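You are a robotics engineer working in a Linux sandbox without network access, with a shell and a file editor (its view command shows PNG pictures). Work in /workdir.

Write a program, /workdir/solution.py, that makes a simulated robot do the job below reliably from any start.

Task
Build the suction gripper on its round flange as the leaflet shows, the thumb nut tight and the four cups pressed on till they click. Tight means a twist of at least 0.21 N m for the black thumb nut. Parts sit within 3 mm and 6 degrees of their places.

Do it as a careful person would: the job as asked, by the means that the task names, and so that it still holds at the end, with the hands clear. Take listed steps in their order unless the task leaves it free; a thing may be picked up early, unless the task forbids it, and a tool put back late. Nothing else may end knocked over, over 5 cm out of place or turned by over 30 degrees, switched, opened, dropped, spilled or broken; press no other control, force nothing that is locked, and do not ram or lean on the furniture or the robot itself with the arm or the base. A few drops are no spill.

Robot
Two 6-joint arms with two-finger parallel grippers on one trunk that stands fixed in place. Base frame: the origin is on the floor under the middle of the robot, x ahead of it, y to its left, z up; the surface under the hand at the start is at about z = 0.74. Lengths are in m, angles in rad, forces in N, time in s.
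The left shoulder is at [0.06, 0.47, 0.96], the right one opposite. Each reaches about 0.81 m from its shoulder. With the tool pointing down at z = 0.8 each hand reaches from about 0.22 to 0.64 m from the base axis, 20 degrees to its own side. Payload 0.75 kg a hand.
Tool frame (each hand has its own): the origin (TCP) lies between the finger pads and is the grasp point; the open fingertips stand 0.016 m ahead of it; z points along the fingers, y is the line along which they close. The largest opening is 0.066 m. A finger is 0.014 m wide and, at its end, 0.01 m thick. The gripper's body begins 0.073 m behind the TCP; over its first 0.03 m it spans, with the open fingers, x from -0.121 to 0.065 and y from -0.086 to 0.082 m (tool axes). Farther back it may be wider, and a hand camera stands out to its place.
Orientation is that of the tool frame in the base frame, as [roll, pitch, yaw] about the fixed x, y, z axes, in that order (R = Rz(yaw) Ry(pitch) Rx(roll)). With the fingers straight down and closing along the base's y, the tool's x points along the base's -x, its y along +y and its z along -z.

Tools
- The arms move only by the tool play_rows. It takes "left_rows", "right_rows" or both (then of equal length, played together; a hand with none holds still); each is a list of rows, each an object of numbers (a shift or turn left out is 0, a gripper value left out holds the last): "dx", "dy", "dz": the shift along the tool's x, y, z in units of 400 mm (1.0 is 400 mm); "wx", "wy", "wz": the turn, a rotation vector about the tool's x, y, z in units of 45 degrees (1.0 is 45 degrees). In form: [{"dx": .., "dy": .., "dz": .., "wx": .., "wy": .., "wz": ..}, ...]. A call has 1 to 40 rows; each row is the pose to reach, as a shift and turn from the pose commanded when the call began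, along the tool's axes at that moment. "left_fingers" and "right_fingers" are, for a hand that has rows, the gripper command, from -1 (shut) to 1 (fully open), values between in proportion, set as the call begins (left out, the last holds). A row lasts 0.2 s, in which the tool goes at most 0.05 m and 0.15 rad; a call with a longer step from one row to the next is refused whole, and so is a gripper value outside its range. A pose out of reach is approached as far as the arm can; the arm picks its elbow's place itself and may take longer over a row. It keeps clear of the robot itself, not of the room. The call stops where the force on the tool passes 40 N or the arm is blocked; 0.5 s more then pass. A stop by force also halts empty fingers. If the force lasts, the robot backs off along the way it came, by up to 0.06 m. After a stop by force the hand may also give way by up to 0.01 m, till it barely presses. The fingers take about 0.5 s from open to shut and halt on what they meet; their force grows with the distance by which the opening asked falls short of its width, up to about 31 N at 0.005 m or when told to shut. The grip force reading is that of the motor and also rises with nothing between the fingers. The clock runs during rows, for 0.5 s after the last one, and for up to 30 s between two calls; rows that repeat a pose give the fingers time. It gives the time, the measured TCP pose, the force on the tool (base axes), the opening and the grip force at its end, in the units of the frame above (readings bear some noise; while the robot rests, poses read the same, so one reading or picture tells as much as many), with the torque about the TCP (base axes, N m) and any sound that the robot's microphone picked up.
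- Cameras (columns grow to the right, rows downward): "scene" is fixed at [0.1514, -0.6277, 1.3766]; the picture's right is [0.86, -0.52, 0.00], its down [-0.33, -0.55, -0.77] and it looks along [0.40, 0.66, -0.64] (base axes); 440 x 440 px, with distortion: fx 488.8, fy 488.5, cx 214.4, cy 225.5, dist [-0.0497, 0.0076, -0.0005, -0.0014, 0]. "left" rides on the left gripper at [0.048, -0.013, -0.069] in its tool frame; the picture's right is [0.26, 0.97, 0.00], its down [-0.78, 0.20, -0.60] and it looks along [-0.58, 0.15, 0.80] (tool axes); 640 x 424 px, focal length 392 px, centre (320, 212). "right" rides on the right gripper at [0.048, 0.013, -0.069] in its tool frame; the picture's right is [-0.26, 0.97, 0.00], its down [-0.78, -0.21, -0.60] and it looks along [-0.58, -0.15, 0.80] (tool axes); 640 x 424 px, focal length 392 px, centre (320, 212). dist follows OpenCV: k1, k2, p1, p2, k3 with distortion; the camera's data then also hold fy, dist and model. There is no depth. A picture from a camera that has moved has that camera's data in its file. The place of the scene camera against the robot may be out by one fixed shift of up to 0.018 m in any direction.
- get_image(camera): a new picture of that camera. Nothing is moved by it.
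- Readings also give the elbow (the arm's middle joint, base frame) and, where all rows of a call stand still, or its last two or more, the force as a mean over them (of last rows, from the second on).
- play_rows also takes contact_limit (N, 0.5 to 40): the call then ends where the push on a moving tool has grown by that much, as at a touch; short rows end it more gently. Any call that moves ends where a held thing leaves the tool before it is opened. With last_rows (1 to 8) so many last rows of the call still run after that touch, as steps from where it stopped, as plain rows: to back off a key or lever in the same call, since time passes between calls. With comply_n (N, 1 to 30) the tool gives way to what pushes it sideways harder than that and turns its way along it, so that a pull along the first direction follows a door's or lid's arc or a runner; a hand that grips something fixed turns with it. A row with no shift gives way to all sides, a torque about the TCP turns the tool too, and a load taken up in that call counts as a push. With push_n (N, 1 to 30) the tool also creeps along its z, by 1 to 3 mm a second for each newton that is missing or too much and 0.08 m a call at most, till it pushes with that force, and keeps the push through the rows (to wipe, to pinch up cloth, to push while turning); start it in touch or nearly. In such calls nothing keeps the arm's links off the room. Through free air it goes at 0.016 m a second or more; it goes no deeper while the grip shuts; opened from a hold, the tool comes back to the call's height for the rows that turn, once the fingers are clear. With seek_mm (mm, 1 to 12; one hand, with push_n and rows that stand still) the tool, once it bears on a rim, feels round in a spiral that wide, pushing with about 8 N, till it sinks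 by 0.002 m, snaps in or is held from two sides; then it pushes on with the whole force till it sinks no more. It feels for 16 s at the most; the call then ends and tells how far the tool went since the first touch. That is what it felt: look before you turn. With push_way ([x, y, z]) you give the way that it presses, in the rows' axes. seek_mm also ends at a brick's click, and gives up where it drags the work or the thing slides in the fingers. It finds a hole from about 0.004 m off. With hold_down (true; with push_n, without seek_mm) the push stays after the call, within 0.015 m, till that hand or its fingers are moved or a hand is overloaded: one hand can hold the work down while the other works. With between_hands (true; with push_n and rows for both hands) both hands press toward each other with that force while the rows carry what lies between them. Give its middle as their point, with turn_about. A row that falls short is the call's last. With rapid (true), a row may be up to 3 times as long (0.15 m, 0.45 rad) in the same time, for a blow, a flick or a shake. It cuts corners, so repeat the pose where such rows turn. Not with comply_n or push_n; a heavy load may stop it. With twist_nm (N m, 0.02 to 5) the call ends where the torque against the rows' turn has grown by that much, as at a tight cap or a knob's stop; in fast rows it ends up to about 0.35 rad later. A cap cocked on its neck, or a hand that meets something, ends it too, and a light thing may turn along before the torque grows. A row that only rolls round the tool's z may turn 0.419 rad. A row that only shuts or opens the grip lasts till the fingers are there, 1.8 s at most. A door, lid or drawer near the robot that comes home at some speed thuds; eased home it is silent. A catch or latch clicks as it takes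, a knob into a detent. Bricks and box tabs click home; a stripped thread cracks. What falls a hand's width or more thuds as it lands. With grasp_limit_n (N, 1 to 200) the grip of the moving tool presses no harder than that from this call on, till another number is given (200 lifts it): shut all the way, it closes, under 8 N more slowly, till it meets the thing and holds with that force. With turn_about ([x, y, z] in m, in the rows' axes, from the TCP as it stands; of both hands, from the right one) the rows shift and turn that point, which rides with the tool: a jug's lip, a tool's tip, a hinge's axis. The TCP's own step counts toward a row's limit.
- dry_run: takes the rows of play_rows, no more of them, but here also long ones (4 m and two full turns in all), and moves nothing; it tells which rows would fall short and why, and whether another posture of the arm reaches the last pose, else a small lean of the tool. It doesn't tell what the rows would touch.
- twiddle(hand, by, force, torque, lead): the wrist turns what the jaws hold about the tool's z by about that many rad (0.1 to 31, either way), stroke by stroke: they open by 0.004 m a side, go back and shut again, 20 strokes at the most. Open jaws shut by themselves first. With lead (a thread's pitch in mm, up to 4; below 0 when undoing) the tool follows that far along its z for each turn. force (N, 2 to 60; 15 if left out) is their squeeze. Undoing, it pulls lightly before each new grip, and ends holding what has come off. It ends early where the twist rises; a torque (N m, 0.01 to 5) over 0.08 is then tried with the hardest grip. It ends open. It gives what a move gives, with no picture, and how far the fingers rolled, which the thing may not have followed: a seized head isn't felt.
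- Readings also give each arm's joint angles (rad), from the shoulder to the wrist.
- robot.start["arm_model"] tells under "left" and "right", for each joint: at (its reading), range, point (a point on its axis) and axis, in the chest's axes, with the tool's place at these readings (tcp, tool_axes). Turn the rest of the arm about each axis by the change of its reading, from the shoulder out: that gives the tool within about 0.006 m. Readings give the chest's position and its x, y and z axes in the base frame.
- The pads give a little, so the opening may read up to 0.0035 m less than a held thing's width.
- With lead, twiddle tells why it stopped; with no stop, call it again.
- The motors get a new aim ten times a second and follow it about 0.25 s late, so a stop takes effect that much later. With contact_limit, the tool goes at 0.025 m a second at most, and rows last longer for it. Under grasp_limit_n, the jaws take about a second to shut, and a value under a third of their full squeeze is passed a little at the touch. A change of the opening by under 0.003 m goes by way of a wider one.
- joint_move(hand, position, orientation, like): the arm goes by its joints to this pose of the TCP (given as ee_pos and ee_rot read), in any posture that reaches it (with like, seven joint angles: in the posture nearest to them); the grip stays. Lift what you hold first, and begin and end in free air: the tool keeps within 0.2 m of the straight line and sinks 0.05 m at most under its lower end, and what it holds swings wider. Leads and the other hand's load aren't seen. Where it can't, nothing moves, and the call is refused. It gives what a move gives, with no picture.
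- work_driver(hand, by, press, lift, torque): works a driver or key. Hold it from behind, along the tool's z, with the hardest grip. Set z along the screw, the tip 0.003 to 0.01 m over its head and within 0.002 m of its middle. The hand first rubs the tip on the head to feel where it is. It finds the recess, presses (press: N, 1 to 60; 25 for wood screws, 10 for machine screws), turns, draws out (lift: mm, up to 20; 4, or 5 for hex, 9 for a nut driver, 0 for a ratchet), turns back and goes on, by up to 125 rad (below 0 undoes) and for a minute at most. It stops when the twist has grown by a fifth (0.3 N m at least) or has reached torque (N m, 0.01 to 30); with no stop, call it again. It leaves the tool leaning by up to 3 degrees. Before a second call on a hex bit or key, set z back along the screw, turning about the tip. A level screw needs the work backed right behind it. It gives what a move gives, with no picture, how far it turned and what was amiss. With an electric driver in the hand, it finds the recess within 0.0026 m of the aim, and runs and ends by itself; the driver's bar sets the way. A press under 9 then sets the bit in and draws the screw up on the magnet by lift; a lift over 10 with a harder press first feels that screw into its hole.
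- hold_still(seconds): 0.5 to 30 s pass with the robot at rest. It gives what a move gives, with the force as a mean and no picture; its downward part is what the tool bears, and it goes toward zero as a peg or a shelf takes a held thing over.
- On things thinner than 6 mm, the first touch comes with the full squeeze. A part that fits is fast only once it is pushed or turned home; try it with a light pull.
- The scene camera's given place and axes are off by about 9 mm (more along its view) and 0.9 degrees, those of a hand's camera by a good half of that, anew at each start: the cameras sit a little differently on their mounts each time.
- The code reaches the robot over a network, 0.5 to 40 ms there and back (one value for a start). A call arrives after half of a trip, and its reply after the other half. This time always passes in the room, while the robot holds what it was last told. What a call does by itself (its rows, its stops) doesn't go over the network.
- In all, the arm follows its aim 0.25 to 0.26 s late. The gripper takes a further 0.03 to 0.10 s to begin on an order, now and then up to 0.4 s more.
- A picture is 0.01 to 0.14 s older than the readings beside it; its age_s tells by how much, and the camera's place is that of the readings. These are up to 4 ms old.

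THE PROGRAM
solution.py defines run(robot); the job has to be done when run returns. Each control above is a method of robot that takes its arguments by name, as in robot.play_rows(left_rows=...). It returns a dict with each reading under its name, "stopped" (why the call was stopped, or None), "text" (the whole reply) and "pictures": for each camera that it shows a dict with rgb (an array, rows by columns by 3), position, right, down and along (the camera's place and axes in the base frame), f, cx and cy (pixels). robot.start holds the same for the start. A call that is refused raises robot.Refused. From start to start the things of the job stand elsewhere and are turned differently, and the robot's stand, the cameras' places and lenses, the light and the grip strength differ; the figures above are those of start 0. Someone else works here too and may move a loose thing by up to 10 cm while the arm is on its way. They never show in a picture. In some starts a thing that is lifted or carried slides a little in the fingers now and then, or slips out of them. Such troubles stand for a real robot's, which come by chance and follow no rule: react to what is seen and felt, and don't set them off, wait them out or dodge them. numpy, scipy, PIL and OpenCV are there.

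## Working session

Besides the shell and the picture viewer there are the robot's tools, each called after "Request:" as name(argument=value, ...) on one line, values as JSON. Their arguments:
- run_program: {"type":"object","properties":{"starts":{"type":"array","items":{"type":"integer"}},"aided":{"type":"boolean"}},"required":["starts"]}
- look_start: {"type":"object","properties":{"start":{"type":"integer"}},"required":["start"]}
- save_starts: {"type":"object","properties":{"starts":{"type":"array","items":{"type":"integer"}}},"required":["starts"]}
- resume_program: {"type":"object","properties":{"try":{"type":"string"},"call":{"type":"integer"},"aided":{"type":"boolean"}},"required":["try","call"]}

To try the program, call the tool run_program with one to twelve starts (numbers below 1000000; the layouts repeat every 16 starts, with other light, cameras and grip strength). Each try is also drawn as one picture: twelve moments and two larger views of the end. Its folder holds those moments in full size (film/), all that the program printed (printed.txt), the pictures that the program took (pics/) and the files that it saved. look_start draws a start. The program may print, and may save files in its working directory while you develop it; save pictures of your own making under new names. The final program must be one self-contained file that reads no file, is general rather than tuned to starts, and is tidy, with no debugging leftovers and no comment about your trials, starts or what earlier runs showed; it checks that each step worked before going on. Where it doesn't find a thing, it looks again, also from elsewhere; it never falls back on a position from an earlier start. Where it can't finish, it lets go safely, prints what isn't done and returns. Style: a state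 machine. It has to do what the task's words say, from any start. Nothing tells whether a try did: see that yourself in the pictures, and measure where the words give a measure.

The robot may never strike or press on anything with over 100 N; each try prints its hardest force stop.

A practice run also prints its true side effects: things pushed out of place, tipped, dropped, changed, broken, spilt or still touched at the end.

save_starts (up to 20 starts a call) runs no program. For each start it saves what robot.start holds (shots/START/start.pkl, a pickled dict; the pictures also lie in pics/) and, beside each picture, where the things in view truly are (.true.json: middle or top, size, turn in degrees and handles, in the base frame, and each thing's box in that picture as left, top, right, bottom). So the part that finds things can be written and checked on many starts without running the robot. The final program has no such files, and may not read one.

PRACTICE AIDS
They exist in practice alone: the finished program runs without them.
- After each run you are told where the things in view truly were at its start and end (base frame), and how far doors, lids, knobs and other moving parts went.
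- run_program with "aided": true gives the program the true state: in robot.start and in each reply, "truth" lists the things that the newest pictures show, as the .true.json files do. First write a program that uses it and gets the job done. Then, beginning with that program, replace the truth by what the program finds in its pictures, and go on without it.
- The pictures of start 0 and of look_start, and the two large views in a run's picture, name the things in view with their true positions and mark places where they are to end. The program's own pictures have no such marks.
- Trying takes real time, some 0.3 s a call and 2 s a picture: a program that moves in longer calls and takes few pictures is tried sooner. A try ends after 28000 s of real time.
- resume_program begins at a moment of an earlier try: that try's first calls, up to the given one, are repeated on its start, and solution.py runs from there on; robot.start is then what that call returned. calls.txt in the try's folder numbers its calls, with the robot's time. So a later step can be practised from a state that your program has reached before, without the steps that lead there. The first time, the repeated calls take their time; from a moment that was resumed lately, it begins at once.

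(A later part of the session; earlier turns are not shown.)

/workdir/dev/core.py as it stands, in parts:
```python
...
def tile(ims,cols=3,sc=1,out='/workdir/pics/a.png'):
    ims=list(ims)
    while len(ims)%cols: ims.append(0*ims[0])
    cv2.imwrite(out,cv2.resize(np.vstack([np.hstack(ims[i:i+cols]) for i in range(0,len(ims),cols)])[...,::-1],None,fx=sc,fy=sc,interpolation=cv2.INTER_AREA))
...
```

```bash
cd /workdir; cat src/f_arm.py; cat src/c_view.py
```

```text
# ---------------------------------------------------------------- arms

# Spread of an arm's errors: base shift, base tilt, joint zeros, camera shift, camera turn.
ERROR_SPREAD = np.r_[6, 5, 2, np.radians([0.35, 0.35, 1.2, 0.15, 0.15, 3.5, 2.5, 1.5]),
                     7, 5, 7, np.radians([0.6, 0.6, 0.7])]
# How far each joint's aim has to lead it when it turns back, stands and turns on; and the misses not worth a move.
LEADS = np.array([[-3.3, -46, -12, -3, -4.5, -3.3], [0, -23, -4, 0, 0, 0], [3.3, -4, 3, 3, 4, 3.3]]) / 1000
NEAR_ENOUGH = np.array([1.2, 1.5, 1.5, 1, 1, 3]) / 1000
STIFFNESS = np.array([160, 230, 260, 50, 70, 20]) * 1000.0     # N mm a rad
WIDEST = 66.0
MOST_TWIST = 0.42   # N m
CUT_SHORT = ("now the measured", "out of reach")    # words of a reply whose rows were not played as they were given
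TOUCHING, PRESSING = 4.0, 8.0       # upward forces: one that is hardly the joints' friction, and one that surely isn't


class Arm:
    """One arm, moved in true coordinates by way of its calibration."""

    def __init__(self, robot, side):
        self.robot, self.side = robot, side
        self.reply = robot.start
        self.errors = np.zeros(len(ERROR_SPREAD))
        self.expected = self.errors.copy()              # what is known of them before any part is seen
        self.certainty = np.diag(ERROR_SPREAD ** -2)
        self.white = np.full(3, 130.0)
        self.aim = self.joints      # the joint angles last commanded, as far as they are known
        self.load = 0.0             # the weight in the hand, if it is worth mentioning
        self.clicked = False        # whether a click was heard while this arm was at work
        picture = robot.start["pictures"][side]
        u, _, v = np.linalg.svd(np.c_[picture["right"], picture["down"], picture["along"]])
        self.given_mount = inv(read_pose(robot.start, side)) @ pose(u @ v, np.array(picture["position"]) * 1000)

    # calibration

    def base(self, errors):
        R, shoulder = rot(np.r_[errors[3:5], 0]), SHOULDER[self.side]
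        return pose(R, shoulder + errors[:3] - R @ shoulder)

    def tool_at(self, joints, errors=None):
        errors = self.errors if errors is None else errors
        return self.base(errors) @ forward(self.side, joints + errors[5:11])

    def mount(self, errors=None):
        return nudged(self.given_mount, (self.errors if errors is None else errors)[11:])

    def sensitivity(self, joints):
        """How the camera's pose changes with each of the errors."""
        camera, steps = self.tool_at(joints) @ self.mount(), ERROR_SPREAD * 1e-3
        return np.array([gap(camera, self.tool_at(joints, e) @ self.mount(e))
                         for e in self.errors + np.diag(steps)]).T / steps

    def joints_for(self, T):
        return inverse(self.side, inv(self.base(self.errors)) @ T) - self.errors[5:11]

    def slopes(self, point):
        """For each joint, the twist that it gives the tool about that point of it."""
        q, at = self.joints, pose(None, point)
        return np.array([gap(self.tool_at(q) @ at, self.tool_at(q + step) @ at) for step in 1e-4 * np.eye(6)]).T * 1e4

    def slack(self, T):
        """How far the pose keeps the joints from their limits and the arm from being straight."""
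        q = self.joints_for(T)
        return min((q - JOINT_LOW).min(), (JOINT_HIGH - q).min(), q[2] - 0.3, q[4] - 0.15)

    def facing(self, p, lean=0.0, roll=0.0):
        """The pose at p that leans away from the shoulder; at roll 0 the camera is on the shoulder's side."""
        return pose(rot_z(heading(np.asarray(p) - SHOULDER[self.side])) @ rot_y(-lean) @ rot_z(roll) @ DOWN, p)

    # readings

    @property
    def joints(self):
        return inverse(self.side, read_pose(self.reply, self.side))

    @property
    def tool(self):
        return self.tool_at(self.joints)

    @property
    def opening(self):
        return self.reply[self.side + "_gripper_width"] * 1000

    @property
    def force(self):
        return np.array(self.reply[self.side + "_ft_force"])

    @property
    def torque(self):
        return np.array(self.reply[self.side + "_wrist_torque"])

    def listen(self, reply):
        self.clicked |= any(sound in reply["text"].partition("heard:")[2] for sound in ("snap", "click"))
        return reply

    # motion

    def play(self, path, opening=None, **options):
        """Plays joint aims as rows. Returns False if a touch or a limit ended them early."""
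        options = dict(options)
        if opening is not None:
            options[self.side + "_fingers"] = float(np.clip(2 * opening / WIDEST - 1, -1, 1))
        path = self.fill(path)
        while len(path):
            start, rows = inv(forward(self.side, self.aim)), []
            for q in path[:40]:
                step = start @ forward(self.side, q)
                turn = rotvec(step[:3, :3])
                if rows and norm(turn) > 2.7:
                    break
                rows.append(dict(zip(("dx", "dy", "dz", "wx", "wy", "wz"),
                                     np.r_[step[:3, 3] / 400, turn / deg(45)].tolist())))
            self.reply = self.listen(self.robot.play_rows(**{self.side + "_rows": rows}, **options))
            if self.reply["stopped"] or any(words in self.reply["text"] for words in CUT_SHORT):
                self.aim = self.joints
                return False
            self.aim, path = np.array(path[len(rows) - 1]), path[len(rows):]
        return True

    def fill(self, path):
        """The path with further aims put in wherever a step is too long for one row."""
        filled = [self.aim]
        for q in path:
            last = filled[-1]
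            step = gap(forward(self.side, last), forward(self.side, q))
            count = math.ceil(max(norm(step[:3]) / 46, norm(step[3:]) / 0.14, np.abs(q - last).max() / 0.3, 1))
            filled += [last + (q - last) * (k + 1) / count for k in range(count)]
        return filled[1:]

    def straight(self, start, end, pace=40.0):
        """Joint aims that take the TCP along a straight line, at most pace mm a row."""
        A, B = self.tool_at(start), self.tool_at(end)
        swing = rotvec(turn_onto(A[:3, 2], B[:3, 2]))
        turn = norm(swing) + abs(end[5] - start[5]) + abs(end[0] - start[0]) + abs(end[3] - start[3])
        rise = (start[1] - end[1]) / 0.03 if self.load else 0
        count = math.ceil(max(norm(B[:3, 3] - A[:3, 3]) / pace, turn / 0.13, rise, 1))
        path = []
        for u in np.arange(1, count + 1) / count:
            q = self.joints_for(pose(rot(swing * u) @ A[:3, :3], A[:3, 3] + (B[:3, 3] - A[:3, 3]) * u))
            path.append(np.r_[q[:5], start[5] + (end[5] - start[5]) * u])
        return path

    def follow(self, path, push=None, **options):
        """Takes the joints along the path, leading each by as much as its friction holds it back.

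        With a push (N) the shoulder bears down all the way, and the joints are braced for that much more force.
        """
        at, aims = self.joints, []
        brace = self.slopes(TIP)[2] * (self.load - (push or 0)) / STIFFNESS
        for q in path:
            way = (np.sign(q - at) * (np.abs(q - at) > NEAR_ENOUGH)).astype(int)
            at = np.where(way, q, at)
            if push is not None:
                way[1] = 1
            leads = LEADS[way + 1, range(6)]
            leads[1] *= norm(forward(self.side, at)[:2, 3] - SHOULDER[self.side][:2]) / 500
            aims.append(np.clip(at + leads + brace, JOINT_LOW, JOINT_HIGH))
        if not self.play(aims + aims[-1:], **options):
            return False
        if self.force[2] + self.load < (PRESSING if push is None else TOUCHING):
            miss = self.joints - at     # it tells that the commanded pose is not quite where it was thought to be
            self.aim = self.aim + 0.6 * np.clip(miss, -0.03, 0.03) * ((way != 0) | (np.abs(miss) > 0.003))
        return True

    def move(self, *poses, pace=40.0, **options):
        path = [self.joints]
        for T in poses:
            path += self.straight(path[-1], self.joints_for(T), min(pace, 25) if self.load else pace)
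        return self.heave(path[1:]) if self.load else self.follow(path[1:], **options)

    def heave(self, path):
        """Follows the path step by step and waits for the shoulder, which can only just raise a load."""
        for q in path:
            for _ in range(4):
                if not self.follow([q]):
                    return False
                log('      heave', ((self.joints - q) * 1000).round(), 'z %.0f' % self.tool[2, 3], 'lev %.0f' % leverage(self, self.tool))  # dev
                if self.joints[1] < q[1] + 0.018:
                    break
            else:
                return False
        return True

    def steer(self, T, point, push=None, swings=np.zeros((1, 6))):
        """Takes a point of the tool down to where it is in the pose T, and then through the swings about there.

        Only the shoulder and the wrist move: they alone can make small steps without turning back far.
        """
        weights, level = np.array([1, 1, 1, 30, 30, 30]), [0, 1, 3, 4, 5]
        J = self.slopes(point) * weights[:, None]
        miss = gap(self.tool @ pose(None, point), T @ pose(None, point)) * weights
        down = max((np.linalg.pinv(J[:, [1, 3, 4, 5]]) @ miss)[0], 0)
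        wrists = (miss - J[:, 1] * down + swings * weights)[:, level] @ np.linalg.pinv(J[level, 3:]).T
        return self.follow([self.joints + np.r_[0, down, 0, wrist] for wrist in wrists], push)

    def jump(self, T):
        """Goes to a pose in free air by the joints; after that the commanded pose is known exactly."""
        self.aim = self.joints_for(T)
        T = forward(self.side, self.aim)
        angles = [math.atan2(T[2, 1], T[2, 2]), -math.asin(T[2, 0]), math.atan2(T[1, 0], T[0, 0])]
        self.reply = self.robot.joint_move(hand=self.side, position=(T[:3, 3] / 1000).tolist(), orientation=angles,
                                           like=self.reply[self.side + "_joint angles"])

    def roll(self, angle, pace, push):
        """Rolls the hand clockwise while it pushes down. Returns the twist that was reached."""
        turns = np.linspace(0, angle, 1 + math.ceil(angle / pace))
        free = self.follow([self.joints + np.r_[np.zeros(5), turn] for turn in turns], push, twist_nm=MOST_TWIST)
        log('   roll', free, 'q5 %.2f' % self.joints[5], 'z %.1f' % self.tool[2, 3], state(self), tail(self))  # dev
        return self.torque[2] if free else MOST_TWIST

    def grip(self, opening, rows=4):
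        """Eases off whatever the tool presses on and sets the fingers."""
        self.follow([self.joints])
        self.follow([self.joints] * rows, opening=opening)

    def look(self):
        return self.view(self.listen(self.robot.get_image(camera=self.side))["pictures"][self.side])

    def view(self, picture):
        view = View(picture, self.side, self.joints, self.opening)
        self.place(view)
        view.balance(self.white)
        self.white = view.white
        return view

    def place(self, view):
        view.tool = self.tool_at(view.joints)
        view.camera = view.tool @ self.mount()
        view.cover_fingers()
        view.camera = nudged(view.camera, view.slip)

    def find_white(self, views):
        """Takes the commonest colour in the views for that of the mat."""
        pixels = np.vstack([view.sample() for view in views])
        pixels = pixels[pixels[:, 1] > 0.5 * np.median(pixels[:, 1])]
        hues = hue(pixels)
        commonest = max(hues[::50], key=lambda trial: (norm(hues - trial, axis=1) < 0.06).sum())
        self.white = np.median(pixels[norm(hues - commonest, axis=1) < 0.1], 0) / MAT
        for view in views:
            view.balance(self.white)

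    def find_mount(self, views):
        """Places the camera on the hand by the fully open fingers, which alone stay sharp in the mean picture."""
        mean = np.mean([view.rgb for view in views], 0).astype(np.uint8)
        view = View(dict(self.robot.start["pictures"][self.side], rgb=mean), self.side, self.joints, WIDEST)
        view.camera, tool = self.given_mount, np.eye(4)
        self.errors, self.certainty = np.zeros(len(ERROR_SPREAD)), np.diag(ERROR_SPREAD ** -2)
        fingers = both_fingers(FINGER_EDGES, WIDEST)
        edges = np.vstack(fingers)
        uv, normals = view.trace(edges, tool)
        shifts = np.repeat([view.best_shift(finger, tool, 60)[1] for finger in fingers], len(FINGER_EDGES), 0)
        match = Match(edges[:, :3], uv + shifts, normals, len(edges))
        prior = np.diag(ERROR_SPREAD[11:] ** -2)
        for reach in (60, 60, 12, 8, 5, 3, 2, 2):
            if reach < 60:
                match = view.match(edges, tool, reach)
            H, b = view.equations(match, tool, reach / 4)
            A = -carry(view.eye, np.zeros(3))
            self.errors[11:] -= np.linalg.solve(A.T @ H @ A + prior, A.T @ b + prior @ self.errors[11:])
            view.camera = self.mount()
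        self.expected = self.errors.copy()
        self.certainty[11:, 11:] += A.T @ H @ A


# ---------------------------------------------------------------- pictures and edge fitting


TABLE = 740.0
CELL = 2.0      # the chart is a picture of the table from above, with columns along x and rows along y
CHART_FROM, CHART_SIZE = np.array([120.0, -620.0]), (370, 620)
CHART_X, CHART_Y = (CHART_FROM[k] + CELL * np.arange(CHART_SIZE[k]) for k in (0, 1))
MAT = np.array([0.81, 1.0, 0.85])   # the colour of the mat against a grey that is as light


def hue(rgb):
    return np.log(rgb[..., ::2] / rgb[..., 1:2])


@dataclass
class Match:
    """Model points, the picture edges found for them, and those edges' normals."""
    points: np.ndarray
    found: np.ndarray
    normals: np.ndarray
    tried: int


class View:
    """One picture of a hand camera, with the joint readings at which it was taken."""

    def __init__(self, picture, side, joints, opening):
        self.side, self.joints, self.opening = side, joints, opening
        self.rgb = np.ascontiguousarray(picture["rgb"])
        self.f = picture["f"]
        self.centre = np.array([picture["cx"], picture["cy"]]) - 0.5
        self.size = np.array(self.rgb.shape[1::-1])
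        self.camera = np.eye(4)
        self.tool = np.eye(4)
        self.blind = np.zeros(self.rgb.shape[:2], bool)
        self.unexplained = 1.0      # 0 where the edges of known things are to be left out of a search
        self.slip = np.zeros(6)     # what the camera's pose differs by from the arm's model
        self.white = np.ones(3)     # what the camera reads for a grey as light as the mat
        self.smooth = cv2.GaussianBlur(np.sqrt(self.rgb.astype(np.float32) + 8) * 22, (0, 0), 0.7)
        self._flow, self._colours = {}, {}

    def cover_fingers(self):
        cover = np.zeros(self.blind.shape, np.uint8)
        for corners in both_fingers(FINGER, self.opening):
            hull = cv2.convexHull(np.rint(self.project(apply(self.tool, corners))).astype(np.int32))
            cv2.fillConvexPoly(cover, hull, 1)
        self.blind = cv2.dilate(cover, np.ones((7, 7), np.uint8)) > 0

    def cover(self, things):
        self.blind = self.blind | self.silhouettes(things, 4)
        self._flow, self._colours = {}, {}

    def explain(self, things):
        """Lets the edges of these things bear out no other."""
        marks = np.zeros(self.blind.shape, np.uint8)
        for thing in filter(self.sees, things):
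            edges = self.facing(thing, things, True)
            ends = edges[:, None, :3] + np.array([[-2], [2]]) * edges[:, None, 3:]
            cv2.polylines(marks, np.rint(self.project(apply(thing.pose, ends))).astype(np.int32), False, 1, 5)
        self.unexplained, self._flow = marks[..., None] == 0, {}

    def sample(self):
        """The colours of some pixels all over the picture."""
        return cv2.blur(self.rgb, (5, 5))[::6, ::6][~self.blind[::6, ::6]] + 1.0

    def balance(self, white):
        """Refines that guess of the white by the mat, if enough of it is in view."""
        pixels = self.sample()
        mat = pixels[(norm(hue(pixels) - hue(white * MAT), axis=1) < 0.12) & (pixels[:, 1] > 0.35 * white[1])]
        self.white, self._colours = np.median(mat, 0) / MAT if len(mat) > 600 else white, {}

    def coloured(self, name):
        if not self._colours:
            levels = self.rgb / self.white.astype(np.float32)
            levels = np.where(self.rgb > 247, np.maximum.reduce(cv2.split(levels))[..., None], levels)  # overexposed
            r, g, b = cv2.split(cv2.GaussianBlur(levels, (0, 0), 1.0))
            grey = (np.abs(r - g) < 0.1 * g + 0.02) & (np.abs(b - g) < 0.13 * g + 0.02)
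            self._colours = {
                "mat": (g > 1.11 * r) & (g > 1.05 * b),
                "orange": (r > 1.24 * g) & (b < (0.4 + 0.12 * g) * g) & (r > 0.4),
                "red": (r > 1.75 * g) & (b > 0.6 * g) & (r > 0.35),
                "blue": (b > 1.3 * g) & (b > 1.7 * r) & (b > 0.25),
                "wood": (r > 1.1 * g) & (r < 1.7 * g) & (b > 0.47 * g) & (b < 0.85 * g),
                "black": grey & (g < 0.72),
                "metal": grey & (g > 0.5)}
        return self._colours[name] & ~self.blind

    def remoteness(self, colour, known):
        """For each pixel, how far off it a thing of that colour can be: in sight or, less likely, hidden."""
        alike = self.silhouettes([thing for thing in known if KINDS[thing.kind].colour == colour], 2)
        hidden = np.pad((self.blind | self.silhouettes(known, 1))[1:-1, 1:-1], 1, constant_values=True)
        to_colour, to_hidden = (cv2.distanceTransform((~mask).astype(np.uint8), cv2.DIST_L2, 3)
                                for mask in (self.coloured(colour) & ~alike, hidden))
        return np.minimum(to_colour, np.minimum(to_hidden + 5, 30))

    def tint(self, colour):
        """2 on or next to that colour, 0 behind the fingers, 1 elsewhere."""
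        if ("tint", colour) not in self._colours:
            grown = cv2.dilate(self.coloured(colour).astype(np.uint8), np.ones((7, 7), np.uint8))
            self._colours["tint", colour] = (grown + 1) * ~self.blind
        return self._colours["tint", colour]

    @property
    def eye(self):
        return self.camera[:3, 3]

    def pixels(self, local):
        return self.centre + self.f * local[..., :2] / np.maximum(local[..., 2:], 1.0)

    def project(self, points):
        return self.pixels(apply(inv(self.camera), points))

    def rays(self, uv):
        uv = np.asarray(uv, float)
        return np.concatenate([(uv - self.centre) / self.f, np.ones_like(uv[..., :1])], -1) @ self.camera[:3, :3].T

    def on_level(self, uv, z):
        """Where the rays through the pixels meet the level z."""
        d = self.rays(uv)
        return self.eye + d * (z - self.eye[2]) / np.minimum(d[..., 2:], -1e-3)

    def at(self, image, uv):
        ij = np.minimum(np.maximum(uv + 0.5, 0), self.size - 1).astype(int)
        return image[ij[..., 1], ij[..., 0]]

    def shows(self, uv, margin=3):
        """Which pixels are in the picture and not behind a finger."""
        return ((uv > margin) & (uv < self.size - 1 - margin)).all(-1) & ~self.at(self.blind, uv)

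    def flow(self, blur):
        """Edge directions as complex numbers of twice the angle; their size is 1 on clear edges."""
        if blur not in self._flow:
            gx = cv2.Sobel(self.smooth, cv2.CV_32F, 1, 0) / 8 * self.unexplained
            gy = cv2.Sobel(self.smooth, cv2.CV_32F, 0, 1) / 8 * self.unexplained
            xx, xy, yy = (cv2.GaussianBlur(a.sum(2), (0, 0), blur) for a in (gx * gx, gx * gy, gy * gy))
            self._flow[blur] = ((xx - yy + 2j * xy) / (xx + yy + 16 / blur) * ~self.blind).astype(np.complex64)
        return self._flow[blur]

    def trace(self, edges, T):
        """Pixels and picture normals of edge points that are given in the frame T."""
        local = inv(self.camera) @ T
        uv = self.pixels(apply(local, edges[:, :3]))
        along = unit(self.pixels(apply(local, edges[:, :3] + 0.1 * edges[:, 3:])) - uv)
        return uv, along[:, ::-1] * (-1, 1)

    def facing(self, thing, others=(), seams=False):
        """The edge points of the thing that neither it nor the others hide."""
        edges = thing.shape.contours(apply(inv(thing.pose), self.eye), seams)
        for other in self.in_front(thing, others):
            into = inv(other.pose)
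            edges = edges[~other.shape.hides(apply(into @ thing.pose, edges[:, :3]), apply(into, self.eye))]
        return edges[apply(inv(self.camera) @ thing.pose, edges[:, :3])[:, 2] > 30]

    def in_front(self, thing, others):
        """Those of the others that may hide some of the thing."""
        things = [thing] + [other for other in others if other is not thing]
        rays = np.array([t.middle for t in things]) - self.eye
        spread = np.array([t.shape.size for t in things]) / norm(rays, axis=1)
        overlap = norm(unit(rays) - unit(rays[0]), axis=1) < 1.1 * (spread + spread[0])
        return [other for other, near in zip(things[1:], overlap[1:]) if near]

    def match(self, edges, T, reach):
        """Looks across each edge, up to reach pixels, for the nearest clear step in colour."""
        uv, normals = self.trace(edges, T)
        seen = self.shows(uv)
        edges, uv, normals = edges[seen], uv[seen], normals[seen]
        if not len(uv):
            return Match(edges[:, :3], uv, normals, 0)
        steps = np.arange(-reach - 1, reach + 1.01, 0.5)
        grid = (uv[:, None] + normals[:, None] * steps[:, None]).astype(np.float32)
        along = (normals[:, None, ::-1] * (-1, 1)).astype(np.float32)
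        profile = sum(cv2.remap(self.smooth, grid + k * along, None, cv2.INTER_LINEAR,
                                borderMode=cv2.BORDER_REPLICATE) for k in (-1, 0, 1)) / 3
        slope, steps = norm(profile[:, 2:] - profile[:, :-2], axis=2), steps[1:-1]
        peak = slope[:, 1:-1] * ((slope[:, 1:-1] >= slope[:, 2:]) & (slope[:, 1:-1] >= slope[:, :-2]))
        best = (np.minimum(peak, 25 + 0.1 * peak) * np.exp(-1.4 * (steps[1:-1] / reach) ** 2)).argmax(1)
        k = np.arange(len(best))
        a, b, c = slope[k, best], slope[k, best + 1], slope[k, best + 2]
        offset = steps[best + 1] + 0.5 * np.clip(0.5 * (a - c) / (a - 2 * b + c - 1e-9), -0.5, 0.5)
        found = uv + normals * offset[:, None]
        good = (peak[k, best] > 4.5) & self.shows(found)
        return Match(edges[good, :3], found[good], normals[good], len(uv))

    def misfit(self, match, T):
        """The pixel errors of a match, and their derivatives by a nudge of T."""
        arms = match.points @ T[:3, :3].T
        local = apply(inv(self.camera), arms + T[:3, 3])
        errors = ((self.pixels(local) - match.found) * match.normals).sum(1)
        depth = local[:, 2:]
        slope = self.f / depth * np.c_[match.normals, -(match.normals * local[:, :2]).sum(1, keepdims=True) / depth]
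        slope = slope @ self.camera[:3, :3].T
        return errors, np.c_[slope, np.cross(arms, slope)]

    def equations(self, match, T, scale):
        """Robust normal equations of a match for a nudge of T."""
        errors, J = self.misfit(match, T)
        weights = 1 / (1 + (errors / scale) ** 2) / (1 + scale ** 2)
        return J.T @ (J * weights[:, None]), J.T @ (weights * errors)

    def best_shift(self, edges, T, reach):
        """The score and the pixel shift at which the edges best line up with the picture."""
        uv, normals = self.trace(edges, T)
        near = (np.abs(uv - self.centre) < self.size / 2 + reach / 2).all(1)
        if near.sum() < 8:
            return 0.0, np.zeros(2)
        every = 1 + near.sum() // 250
        uv, normals = uv[near][::every], normals[near][::every]
        stride = 1 if reach <= 12 else 2
        steps = np.arange(-reach, reach + 1, stride)
        pad = 2 * reach + 2
        flow = np.pad(self.flow(float(stride)), pad)
        ij = np.rint(uv).astype(int) + pad
        turn = ((normals[:, 0] - 1j * normals[:, 1]) ** 2).astype(np.complex64)
        scores = np.einsum("k,kij->ij", turn, flow[ij[:, 1, None, None] + steps[:, None],
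                                                   ij[:, 0, None, None] + steps]).real
        scores *= 1 - 0.08 * (steps[:, None] ** 2 + steps ** 2) / reach ** 2
        i, j = np.unravel_index(scores.argmax(), scores.shape)
        return float(scores[i, j]) * every, np.array([steps[j], steps[i]], float)

    def support(self, thing, others, offsets, blur):
        """For each offset of the thing: how many of its edge points the picture bears out, and how many it shows."""
        edges = self.facing(thing, others)
        if not len(edges):
            return np.zeros((2, len(offsets)))
        edges = edges[::1 + len(edges) * len(offsets) // 12000]
        normals = self.trace(edges, thing.pose)[1]
        points = apply(inv(self.camera) @ thing.pose, edges[:, :3]).T.astype(np.float32)
        x, y, z = points[:, None] + (offsets @ self.camera[:3, :3]).T.astype(np.float32)[:, :, None]
        z = np.maximum(z, 1) / np.float32(self.f)
        u, v = x / z + np.float32(self.centre[0]), y / z + np.float32(self.centre[1])
        flow = cv2.remap(self.flow(blur).view(np.float32).reshape(*self.blind.shape, 2), u, v, cv2.INTER_NEAREST)
        tint = cv2.remap(self.tint(KINDS[thing.kind].colour), u, v, cv2.INTER_NEAREST)
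        weights = np.array([0, KINDS[thing.kind].off_colour, 1], np.float32)[tint]
        turn = (normals[:, 0] + 1j * normals[:, 1]) ** 2
        return ((flow[..., 0] * weights) @ turn.real + (flow[..., 1] * weights) @ turn.imag), (tint > 0).sum(1)

    def sees(self, thing):
        local = apply(inv(self.camera) @ thing.pose, thing.shape.skin[::5])
        return bool((self.shows(self.pixels(local)) & (local[:, 2] > 30) & (local[:, 2] < 520)).any())

    def silhouettes(self, things, margin):
        cover = np.zeros(self.blind.shape, np.uint8)
        for thing in filter(self.sees, things):
            for skin in thing.shape.skins:
                uv = np.clip(self.project(apply(thing.pose, skin)), -3000, 3000)
                cv2.fillConvexPoly(cover, cv2.convexHull(np.rint(uv).astype(np.int32)), 1)
        return cv2.dilate(cover, np.ones((2 * margin + 1,) * 2, np.uint8)) > 0

    def from_above(self, image, z):
        """The image laid out on the chart of the table, as if all in it were at the level z."""
        to_camera = inv(self.camera)[:3] @ np.array([[CELL, 0, CHART_FROM[0]], [0, CELL, CHART_FROM[1]],
                                                     [0, 0, z], [0, 0, 1]])
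        lens = np.array([[self.f, 0, self.centre[0]], [0, self.f, self.centre[1]], [0, 0, 1]])
        columns, rows = (np.arange(count, dtype=np.float32) for count in CHART_SIZE)
        a, b, c = to_camera[2].astype(np.float32)
        depth = a * columns + b * rows[:, None] + c
        laid = cv2.warpPerspective(image.astype(np.float32), lens @ to_camera, CHART_SIZE,
                                   flags=cv2.INTER_LINEAR | cv2.WARP_INVERSE_MAP)
        return laid * (np.maximum(np.minimum(2.6 - depth / 200, 1), 0) * (depth > 30))[..., None]

    def blobs(self, kind):
        """Middle pixels of the patches in full view that have the colour and size of that kind of thing."""
        looks = KINDS[kind]
        _, labels, stats, middles = cv2.connectedComponentsWithStats(self.coloured(looks.colour).astype(np.uint8))
        for k in np.flatnonzero(stats[1:, 4] > 20) + 1:
            a, b, c = self.on_level(middles[k] + [(0, 0), (1, 0), (0, 1)], TABLE + looks.level)
            if 0.6 < stats[k, 4] * norm(np.cross(b - a, c - a)) / looks.area < 1.7 and norm(a - self.eye) < 450:
                patch = (labels == k).astype(np.uint8)
                rim = np.argwhere(cv2.dilate(patch, np.ones((9, 9), np.uint8)) > patch)[:, ::-1]
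                if self.shows(rim, 0).all() and self.at(self.coloured("mat"), rim).mean() > 0.25:
                    yield middles[k]
```

```bash
cd /workdir; ls runs/035_start166/pics | head -50; cat dev/core.py; cat dev/s8.py; sed -n 1,70p runs/035_start166/calls.txt | cut -c1-150
```

```text
000_left.json
000_left.png
000_right.json
000_right.png
000_scene.json
000_scene.png
005_left.json
005_left.png
007_left.json
007_left.png
010_left.json
010_left.png
013_left.json
013_left.png
015_left.json
015_left.png
018_left.json
018_left.png
021_left.json
021_left.png
025_right.json
025_right.png
027_right.json
027_right.png
030_right.json
030_right.png
033_right.json
033_right.png
035_right.json
035_right.png
038_right.json
038_right.png
041_right.json
041_right.png
045_left.json
045_left.png
049_left.json
049_left.png
052_left.json
052_left.png
054_left.json
054_left.png
057_left.json
057_left.png
061_left.json
061_left.png
063_left.json
063_left.png
068_right.json
068_right.png
import glob,pickle,os
for _f in sorted(glob.glob('/workdir/src/[a-y]_*.py')): exec(compile(open(_f).read(),_f,'exec'),globals())
np.set_printoptions(precision=3,suppress=True,linewidth=170)
def kind_of(n):
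    for k,w in(('flange','gripper flange'),('frame','cup frame'),('gasket','gasket'),('board','parts board'),('cup','suction cup'),('washer','thick washer'),('nut','thumb nut'),('pin','dowel'),('rest','rest block')):
        if w in n: return k
def true_things(tr):
    return [Thing(kind_of(t['name']),pose(rot_z(deg(t['yaw'])),[t['centre'][0]*1000,t['centre'][1]*1000,t['foot_top_z'][0]*1000])) for t in tr if kind_of(t['name'])]
def dots(im,uv,col=(255,0,255),sc=1,r=12):
    for u,v in uv:
        if abs(u)<3000 and abs(v)<3000: cv2.circle(im,(int(((u+.5)*sc-.5)*16),int(((v+.5)*sc-.5)*16)),r,col,-1,cv2.LINE_AA,4)
def tile(ims,cols=3,sc=1,out='/workdir/pics/a.png'):
    ims=list(ims)
    while len(ims)%cols: ims.append(0*ims[0])
    cv2.imwrite(out,cv2.resize(np.vstack([np.hstack(ims[i:i+cols]) for i in range(0,len(ims),cols)])[...,::-1],None,fx=sc,fy=sc,interpolation=cv2.INTER_AREA))
def old_views(run):
    L=pickle.load(open(f'/workdir/runs/{run}/log.pkl','rb')); out=[]
    for tag,r,x in L:
        if tag.startswith('pic') and 'scene' not in tag:
            h=tag[4:]; out.append(View(r['pictures'][h],h,inverse(h,read_pose(x,h)),x[h+'_gripper_width']*1000)); out[-1].read=x
    return L,out
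def camnom(h):
    s=1 if h=='left' else -1
    u,_,v=np.linalg.svd(np.array([[.2562*s,.9666,0],[-.7755,.2055*s,-.597],[-.577,.153*s,.802]]).T)
    return pose(u@v,[47.9,-12.9*s,-69.2])

RUNS={1:'007_start1',**{k:f'008_start{k}' for k in(16,19,21,22,23,26,27,28,29,30,31)}}
class Fake:
    def __init__(s,start): s.start=start
def survey_data(st):
    out,start=pickle.load(open(f'/workdir/runs/{RUNS[st]}/views.pkl','rb')); return out,start
def truth_of(st):
    d={}
    for f in glob.glob(f'/workdir/shots/{st%16}/pics/*.true.json'):
        import json; j=json.load(open(f))
        for t in (j if isinstance(j,list) else j['things']): d[t['name'],tuple(np.round(t['centre'],2))]=t
    return list(d.values())
def load_survey(st):
    out,start=survey_data(st); arms={h:Arm(Fake(start),h) for h in('left','right')}; V=[]
    for h,a in arms.items():
        W=[]
        for p,side,q,o in out:
            if side==h and o>60:
                v=View(p,h,q,o); W.append(v)
        a.find_mount(W)
        for v in W: a.place(v)
        V+=W
    return arms,V

import time
MOST_CALLS=[1800,4500]
LOG=[None]
def log(*a):
    if LOG[0]: print(*a,file=LOG[0],flush=True)
class Counted:
    def __init__(s,robot,n=0): s.r,s.n,s.start,s.Refused=robot,n,robot.start,robot.Refused; s.f=open('replies.txt','w'); s.t=0; s.t0=time.time()
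    def __getattr__(s,k):
        if k.startswith('__'): raise AttributeError(k)
        def call(**kw):
            if s.n>MOST_CALLS[0] or time.time()-s.t0>MOST_CALLS[1]: raise TimeoutError('dev guard')
            r=getattr(s.r,k)(**kw); s.n+=1; s.last=r; s.t=r.get('t',s.t)
            print('#',s.n,k,{a:(len(b) if a.endswith('rows') and isinstance(b,list) else b) for a,b in kw.items()},file=s.f)
            if k!='get_image': print('  ',' | '.join(l for l in r['text'].split('\n') if not any(w in l for w in('joint angles','elbow','chest','_ee_','wrist_torque','joints allow','mean force','grip_force')))[:700],file=s.f)
            s.f.flush(); return r
        return call
def checkpoint(robot,state,name=None):
    import copyreg,io
    class P(pickle.Pickler):
        def persistent_id(s,o): return 'robot' if o is robot else None
    with open(f'ck_{name or robot.n}.pkl','wb') as f: P(f).dump((robot.n,state))
    log('checkpoint',name,robot.n)
def restore(robot,path):
    class U(pickle.Unpickler):
        def persistent_load(s,p): return robot
    n,state=U(open('/workdir/runs/'+path,'rb')).load()
    if robot is not None: robot.n=n
    return state
def _vstate(s): return {k:v for k,v in s.__dict__.items() if k not in('smooth','_flow','_colours','unexplained')}
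def _vset(s,d): s.__dict__.update(d); s.unexplained=1.0; s._flow,s._colours={},{}; s.smooth=cv2.GaussianBlur(np.sqrt(s.rgb.astype(np.float32)+8)*22,(0,0),0.7)
View.__getstate__=_vstate; View.__setstate__=_vset
def overlay(v,things,sc=1):
    im=cv2.resize(v.rgb,None,fx=sc,fy=sc,interpolation=cv2.INTER_CUBIC) if sc!=1 else v.rgb.copy()
    for t in filter(v.sees,things): dots(im,v.project(apply(t.pose,v.facing(t,things)[:,:3])),sc=sc)
    return im
def guarded(fn):
    def run(robot):
        LOG[0]=open('log.txt','w')
        try: fn(Counted(robot))
        except Exception as e:
            import traceback; log(traceback.format_exc()); print("ERR",repr(e)[:200])
    return run
SURVEY=[(270,320,940,-15,30),(280,360,920,-20,-45),(380,230,960,5,-95),(470,310,900,-20,30),(420,120,920,-20,30),(500,40,930,25,105),(270,30,930,-15,-15)]
def do_survey(robot):
    arms={h:Arm(robot,h) for h in('left','right')}; V=[a.view(robot.start['pictures'][h]) for h,a in arms.items()]
    for h,s in(('left',1),('right',-1)): arms[h].jump(arms[h].facing((300,s*400,1000)))
    for h,s in(('left',1),('right',-1)):
        a=arms[h]
        for x,y,z,l,r in SURVEY: a.move(a.facing((x,s*y,z),deg(l),deg(s*r))); V.append(a.look())
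        a.move(a.facing((300,s*400,1000)))
    S=Scene(arms); S.study(V); return S,V
def at_tip(R,p): return pose(R,np.asarray(p,float)-R@TIP)
def down(yaw): return rot_z(yaw)@DOWN
def state(a): return 'F %s M %s w %.1f g %.0f'%(a.force.round(1),a.torque.round(2),a.opening,a.reply[a.side+'_grip_force'])
SNAPS=[]
def snap(a,things):
    v=a.look(); SNAPS.append((v,[Thing(t.kind,t.pose.copy()) for t in things])); pickle.dump(SNAPS,open('snaps.pkl','wb')); return v

def err(a,P,pt=TIP): return (rot_z(-a.joints[0])@(apply(a.tool,pt)-apply(P,pt))).round(1)
def tail(a): return ' | '.join(l for l in a.reply['text'].split('\n') if l and not l.startswith(('t:','left_','right_','chest','left joints','right joints','stops so')))[:300]
def keep(v,things):
    import copy
    w=copy.copy(v) if 0 else View.__new__(View); w.__dict__.update(_vstate(v)); n=len(SNAPS); SNAPS.append(0); log('     [snap %d]'%n)
    os.makedirs('snaps',exist_ok=True); w.rgb=cv2.imencode('.jpg',w.rgb,[1,95])[1]; w.blind=np.packbits(w.blind)
    pickle.dump((w.__dict__,[(t.kind,t.pose.copy()) for t in things]),open('snaps/%d.pkl'%n,'wb'))
def load_snap(run,n):
    d,th=pickle.load(open(f'/workdir/runs/{run}/snaps/{n}.pkl','rb')); d['rgb']=cv2.imdecode(d['rgb'],1); d['blind']=np.unpackbits(d['blind']).reshape(424,640)>0
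    v=View.__new__(View); _vset(v,d); return v,[Thing(k,T,lean_of(T)>.05) for k,T in th]
def desc(e):
    if e.cost==math.inf: return 'none'
    sl=math.degrees(math.acos(np.clip(-e.grasp.hold[2,2],-1,1))) if e.grasp else 0
    return '%s %-6s (%d,%d) cost %.1f take %.1f lean %d open %d slant %d -> %s'%(e.arm.side[0],e.thing.kind,*e.thing.middle[:2],e.cost,e.take.cost,math.degrees(math.pi-lean_of(e.take.tool)),e.take.opening-(e.grasp.width if e.grasp else 0),sl,'seat' if e.seat else ('shove ' if not e.grasp else 'drag ')+str(e.shift.round()) if e.shift is not None else '%s %d'%(e.spot.round(),math.degrees(lean_of(e.left))))

import gzip,copy
def _astate(s):
    d=dict(s.__dict__); d['robot']=None; d['reply']={k:v for k,v in s.reply.items() if k!='pictures'}; return d
Arm.__getstate__=_astate
DUMPS=[0]
def dump(job):
    if not LOG[0] or LOG[0].name!='log.txt': return
    os.makedirs('jobs',exist_ok=True); r=job.robot; job.robot=None
    pickle.dump(job,gzip.open('jobs/%d.gz'%DUMPS[0],'wb',compresslevel=1)); job.robot=r; log('     [snap job %d]'%DUMPS[0]); DUMPS[0]+=1
def load_job(run,n):
    J=pickle.load(gzip.open(f'/workdir/runs/{run}/jobs/{n}.gz')); J.planner.__dict__.setdefault('tried',[]); J.scene.__dict__.setdefault('glaring',[]); return J
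FORCE={}

def with_drops(job,kinds,rng):
    """dev: lets go of one part of each of these kinds at a random moment of its carry."""
    kinds=list(kinds); left=[None]; plain=Arm.play
    def play(arm,path,opening=None,**o):
        if job.hold is None or arm is not job.arm or job.thing.kind not in kinds: left[0]=None; return plain(arm,path,opening,**o)
        if left[0] is None: left[0]=int(rng.integers(4,60))
        path=list(path)
        if left[0]>=len(path): left[0]-=len(path); return plain(arm,path,opening,**o)
        k=left[0]; left[0]=None; kinds.remove(job.thing.kind)
        if k: plain(arm,path[:k],opening,**o)
        rest=(path[k:]+path[-1:]*3)[:3]
        log('  FORCED DROP',job.thing.kind,(arm.tool@job.hold)[:3,3].round())
        plain(arm,rest,arm.opening+5); plain(arm,rest[-1:]*4,0); arm.aim=arm.joints
        return False
    Arm.play=play
def start_no(): return int(os.getcwd().split('start')[-1])
def drops_over(job,kinds,rng,radius=42):
    """dev: lets go of one part of each of these kinds somewhere over the flange."""
    kinds=list(kinds); plain=Job.align
    def align(self):
        if self.thing.kind not in kinds: return plain(self)
        kinds.remove(self.thing.kind); arm=self.arm; a=rng.uniform(0,6.3); r=rng.uniform(2,radius)
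        seat=self.errand.seat; T=shifted(self.over_seat(max(seat.entry+rng.uniform(14,40),STUD_TOP+12-seat.place[2]-46*(seat.base=='frame'))),(r*math.cos(a),r*math.sin(a),0))
        self.travel(arm,T); log('  FORCED DROP',self.thing.kind,(arm.tool@self.hold)[:3,3].round(),'off',self.off_seat().round())
        arm.play([arm.aim]*2,arm.opening+5); arm.play([arm.aim]*4,0)
        return self.recover
    Job.align=align
def flips(job,n):
    left=[n]; plain=Job.plan
    def plan(self,seat):
        if seat.kind=='nut' and left[0] and not seat.part and self.loose('nut'):
            t=self.loose('nut')[0]
            if t.pose[2,2]>-.9: left[0]-=1; t.pose=t.pose@flipped('nut'); t.tipped=True; log('  FORCED FLIP')
        return plain(self,seat)
    Job.plan=plan
from s3 import *
rng=np.random.default_rng(1)
def spoiler(gain,blur,noise,sides=('left','right')):
    def f(im,h):
        if h not in sides: return im
        x=im.astype(np.float32)
        if blur: x=cv2.GaussianBlur(x,(0,0),blur)
        x=x*np.array(gain)+rng.normal(0,noise,x.shape)
        return np.clip(x,0,255).astype(np.uint8)
    return f
CASES=dict(none=((1,1,1),0,0),warm=((1.25,1,.78),0,0),cold=((.78,1,1.22),0,0),green=((.85,1.1,.85),0,0),pink=((1.15,.9,1.15),0,0),dark=((.5,.5,.5),0,3),light=((1.45,1.45,1.45),0,0),blur=((1,1,1),1.5,1),noise=((1,1,1),0,9))
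for arg in sys.argv[1:]:
    run,cs=arg.split(':')
    for c in (CASES if cs=='all' else cs.split(',')):
        arms,V=run_views(run,spoil=spoiler(*CASES[c])); S=Scene(arms); t=time.time()
        try:
            S.study(V); print(c,'%.0fs'%(time.time()-t),run,S.missing(),end=' ')
            for th in S.things: th.score=support(th,V,S.things)[0]
            report(S,layout(run))
        except Exception as e: print(c,run,'ERR',repr(e))
1 1.9 s joint_move
2 3.6 s joint_move
3 6.9 s play_rows
4 6.9 s get_image
5 10.9 s play_rows
6 10.9 s get_image
7 14.9 s play_rows
8 14.9 s get_image
9 21.1 s play_rows
10 21.1 s get_image
11 23.7 s play_rows
12 23.7 s get_image
13 28.6 s play_rows
14 28.7 s get_image
15 35.3 s play_rows
16 35.3 s get_image
17 39.5 s play_rows
18 42.8 s play_rows
19 42.8 s get_image
20 47.0 s play_rows
21 47.0 s get_image
22 51.0 s play_rows
23 51.0 s get_image
24 57.2 s play_rows
25 57.2 s get_image
26 59.8 s play_rows
27 59.8 s get_image
28 64.8 s play_rows
29 64.8 s get_image
30 71.3 s play_rows
31 71.4 s get_image
32 105.5 s play_rows
33 110.2 s play_rows
34 110.2 s get_image
35 115.4 s play_rows
36 119.5 s play_rows
37 119.6 s get_image
38 124.9 s play_rows
39 125.0 s get_image
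40 127.9 s play_rows
41 127.9 s get_image
42 134.1 s play_rows
43 134.1 s get_image
44 139.3 s play_rows
45 141.6 s play_rows
46 141.6 s get_image
47 145.8 s play_rows
48 145.8 s get_image
49 151.6 s play_rows
50 153.1 s play_rows
51 157.9 s play_rows
52 157.9 s get_image
53 163.1 s play_rows
54 167.2 s play_rows
55 167.2 s get_image
56 172.6 s play_rows
57 172.6 s get_image
58 175.5 s play_rows
59 175.5 s get_image
60 181.7 s play_rows
61 181.7 s get_image
62 186.9 s play_rows
63 189.2 s play_rows
64 189.2 s get_image
65 193.4 s play_rows
66 193.4 s get_image
67 229.2 s play_rows
68 230.7 s play_rows
69 236.4 s play_rows
70 236.4 s get_image
```

```bash
cd /workdir/dev; cat s3.py; export OMP_NUM_THREADS=1 OPENBLAS_NUM_THREADS=1; cat > _t.py <<'E'
from core import *
fs=sorted(f for f in glob.glob('/workdir/runs/035_start166/pics/*.png') if 'scene' not in f)[:16]
tile([cv2.imread(f)[...,::-1] for f in fs],4,.7)
E
python3 _t.py
```

```text
# offline survey from the pictures of any run: s3.py RUN...
from core import *
import sys,time,json
from s1 import report
def pic(f):
    d=json.load(open(f[:-4]+'.json')); d['rgb']=cv2.imread(f)[...,::-1].copy(); return d
START0=pickle.load(open('/workdir/shots/0/start.pkl','rb'))
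def run_views(run,first=0,count=8,spoil=None):
    arms={h:Arm(Fake(START0),h) for h in('left','right')}; V=[]
    for h,a in arms.items():
        fs=sorted(glob.glob(f'/workdir/runs/{run}/pics/*_{h}.png'),key=lambda f:int(os.path.basename(f).split('_')[0]))[first:first+count]
        for f in fs:
            p=pic(f); u,_,v=np.linalg.svd(np.c_[p['right'],p['down'],p['along']])
            T=pose(u@v,np.array(p['position'])*1000)@inv(a.given_mount)
            p["rgb"]=spoil(p["rgb"],h) if spoil else p["rgb"]; w=View(p,h,inverse(h,T),66.2); a.place(w); V.append(w)
    return arms,V
def layout(run): return int(run.split('start')[1])%16
if __name__=='__main__':
  for run in sys.argv[1:]:
    arms,V=run_views(run)
    S=Scene(arms); t=time.time(); S.study(V); print('%.0fs'%(time.time()-t),run,end=' '); report(S,layout(run))
    for a in arms.values(): print('   ',a.side,a.errors[:3].round(1),np.degrees(a.errors[3:11]).round(1),a.errors[11:14].round(1),np.degrees(a.errors[14:]).round(1))
  tile([overlay(v,S.things) for v in V],4,.7)
```

View /workdir/pics/a.png

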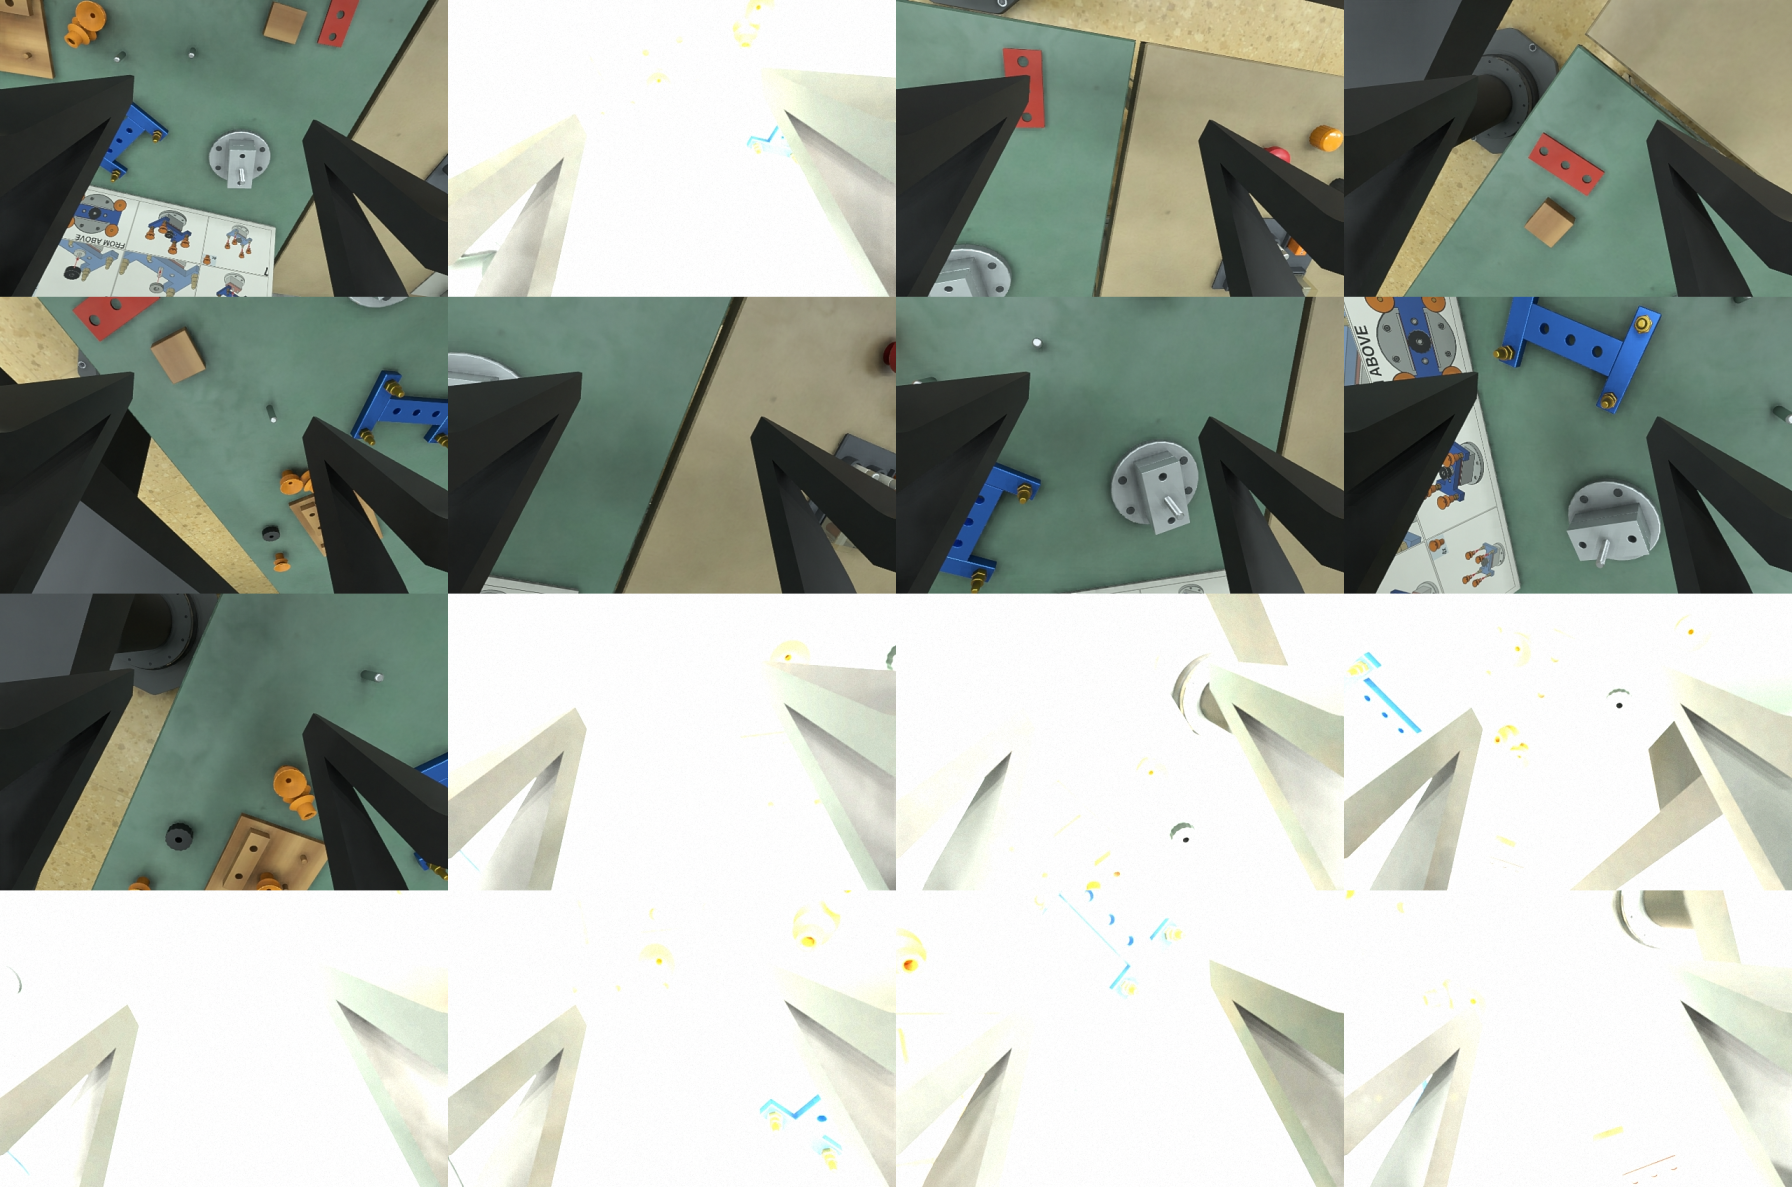

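```bash
cd /workdir/dev; export OMP_NUM_THREADS=1 OPENBLAS_NUM_THREADS=1; cat > _t.py <<'E'
from core import *
seen={}
for d in sorted(glob.glob('/workdir/runs/*_start*')):
    st=int(d.split('start')[-1].split('_')[0])
    if st in seen: continue
    r=[]
    for h in('left','right','scene'):
        f=f'{d}/pics/000_{h}.png'
        if not os.path.exists(f): r=None; break
        im=cv2.imread(f); r+= [np.median(im[...,1]), im.mean(), (im.min(2)>245).mean()]
    if r: seen[st]=r
A=np.array([[k]+v for k,v in sorted(seen.items())]); print(len(A))
for c in (1,4,7):
    print(np.percentile(A[:,c],[0,1,5,25,50,75,95,99,100]),np.percentile(A[:,c+1],[0,1,5,25,50,75,95,99,100]))
    print(A[np.argsort(-A[:,c+2])[:6]][:,[0,c,c+1,c+2]])
for h in ('left','right'):
    print(h,[int(cv2.imread(f).mean()) for f in sorted(glob.glob(f'/workdir/runs/035_start166/pics/*_{h}.png'))])
E
python3 _t.py; cat ../runs/035_start166/pics/000_right.json; echo; cat ../runs/035_start166/pics/000_left.json
```

```text
112
[108.   108.11 111.55 123.   135.   146.   162.   166.89 188.  ] [ 91.278  91.675  93.165 103.236 113.662 122.065 133.627 137.813 148.253]
[[  68.     188.     148.253    0.091]
 [1030.     167.     136.295    0.073]
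 [ 148.     160.     133.494    0.069]
 [  72.     164.     136.736    0.058]
 [  83.     166.     137.16     0.012]
 [1037.     151.     123.716    0.006]]
[ 97.   100.22 110.1  123.   132.5  149.25 170.9  184.45 253.  ] [ 76.441  81.628  89.104  99.888 106.924 120.355 134.532 145.721 243.567]
[[ 166.     253.     243.567    0.717]
 [1035.     170.     140.988    0.109]
 [ 144.     160.     132.442    0.069]
 [  94.     166.     133.525    0.069]
 [  63.     172.     135.284    0.059]
 [  80.     180.     138.187    0.059]]
[ 94.    97.22 103.1  115.   123.   135.25 154.   163.78 187.  ] [ 87.524  89.02   96.784 106.614 113.462 125.404 138.452 147.118 155.842]
[[1034.     187.     155.842    0.095]
 [ 145.     145.     138.797    0.079]
 [  94.     154.     147.267    0.056]
 [  83.     164.     137.082    0.052]
 [ 139.     149.     140.768    0.019]
 [  68.     162.     145.914    0.005]]
left [107, 118, 99, 90, 97, 94, 99, 83, 94, 79, 112, 105, 98, 92, 79, 98, 98, 105, 105, 105, 91, 89, 110, 103, 105, 85, 108, 89, 103, 104, 98, 96, 81, 99, 101, 106, 95, 99, 98, 84, 102, 104, 100, 89, 112, 86, 102, 111, 99, 97, 84]
right [243, 242, 245, 236, 247, 246, 241, 244, 238, 229, 244, 242, 244, 241, 228, 249, 245, 237, 247, 241, 240, 237, 243, 236, 245, 244, 240, 239, 229, 246, 238, 234, 248, 245, 240, 238, 238, 237, 246, 242, 241, 240, 230]
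{"position": [0.284, -0.1111, 1.1016], "right": [0.2586, 0.9659, -0.0112], "down": [0.7802, -0.202, 0.5921], "along": [0.5696, -0.1619, -0.8058], "f": 392.3, "cx": 320.0, "cy": 212.0, "age_s": 0.042}
{"position": [0.2892, 0.0991, 1.1215], "right": [-0.2525, 0.9675, 0.0122], "down": [0.7821, 0.1966, 0.5914], "along": [0.5698, 0.1589, -0.8063], "f": 392.3, "cx": 320.0, "cy": 212.0, "age_s": 0.047}
```

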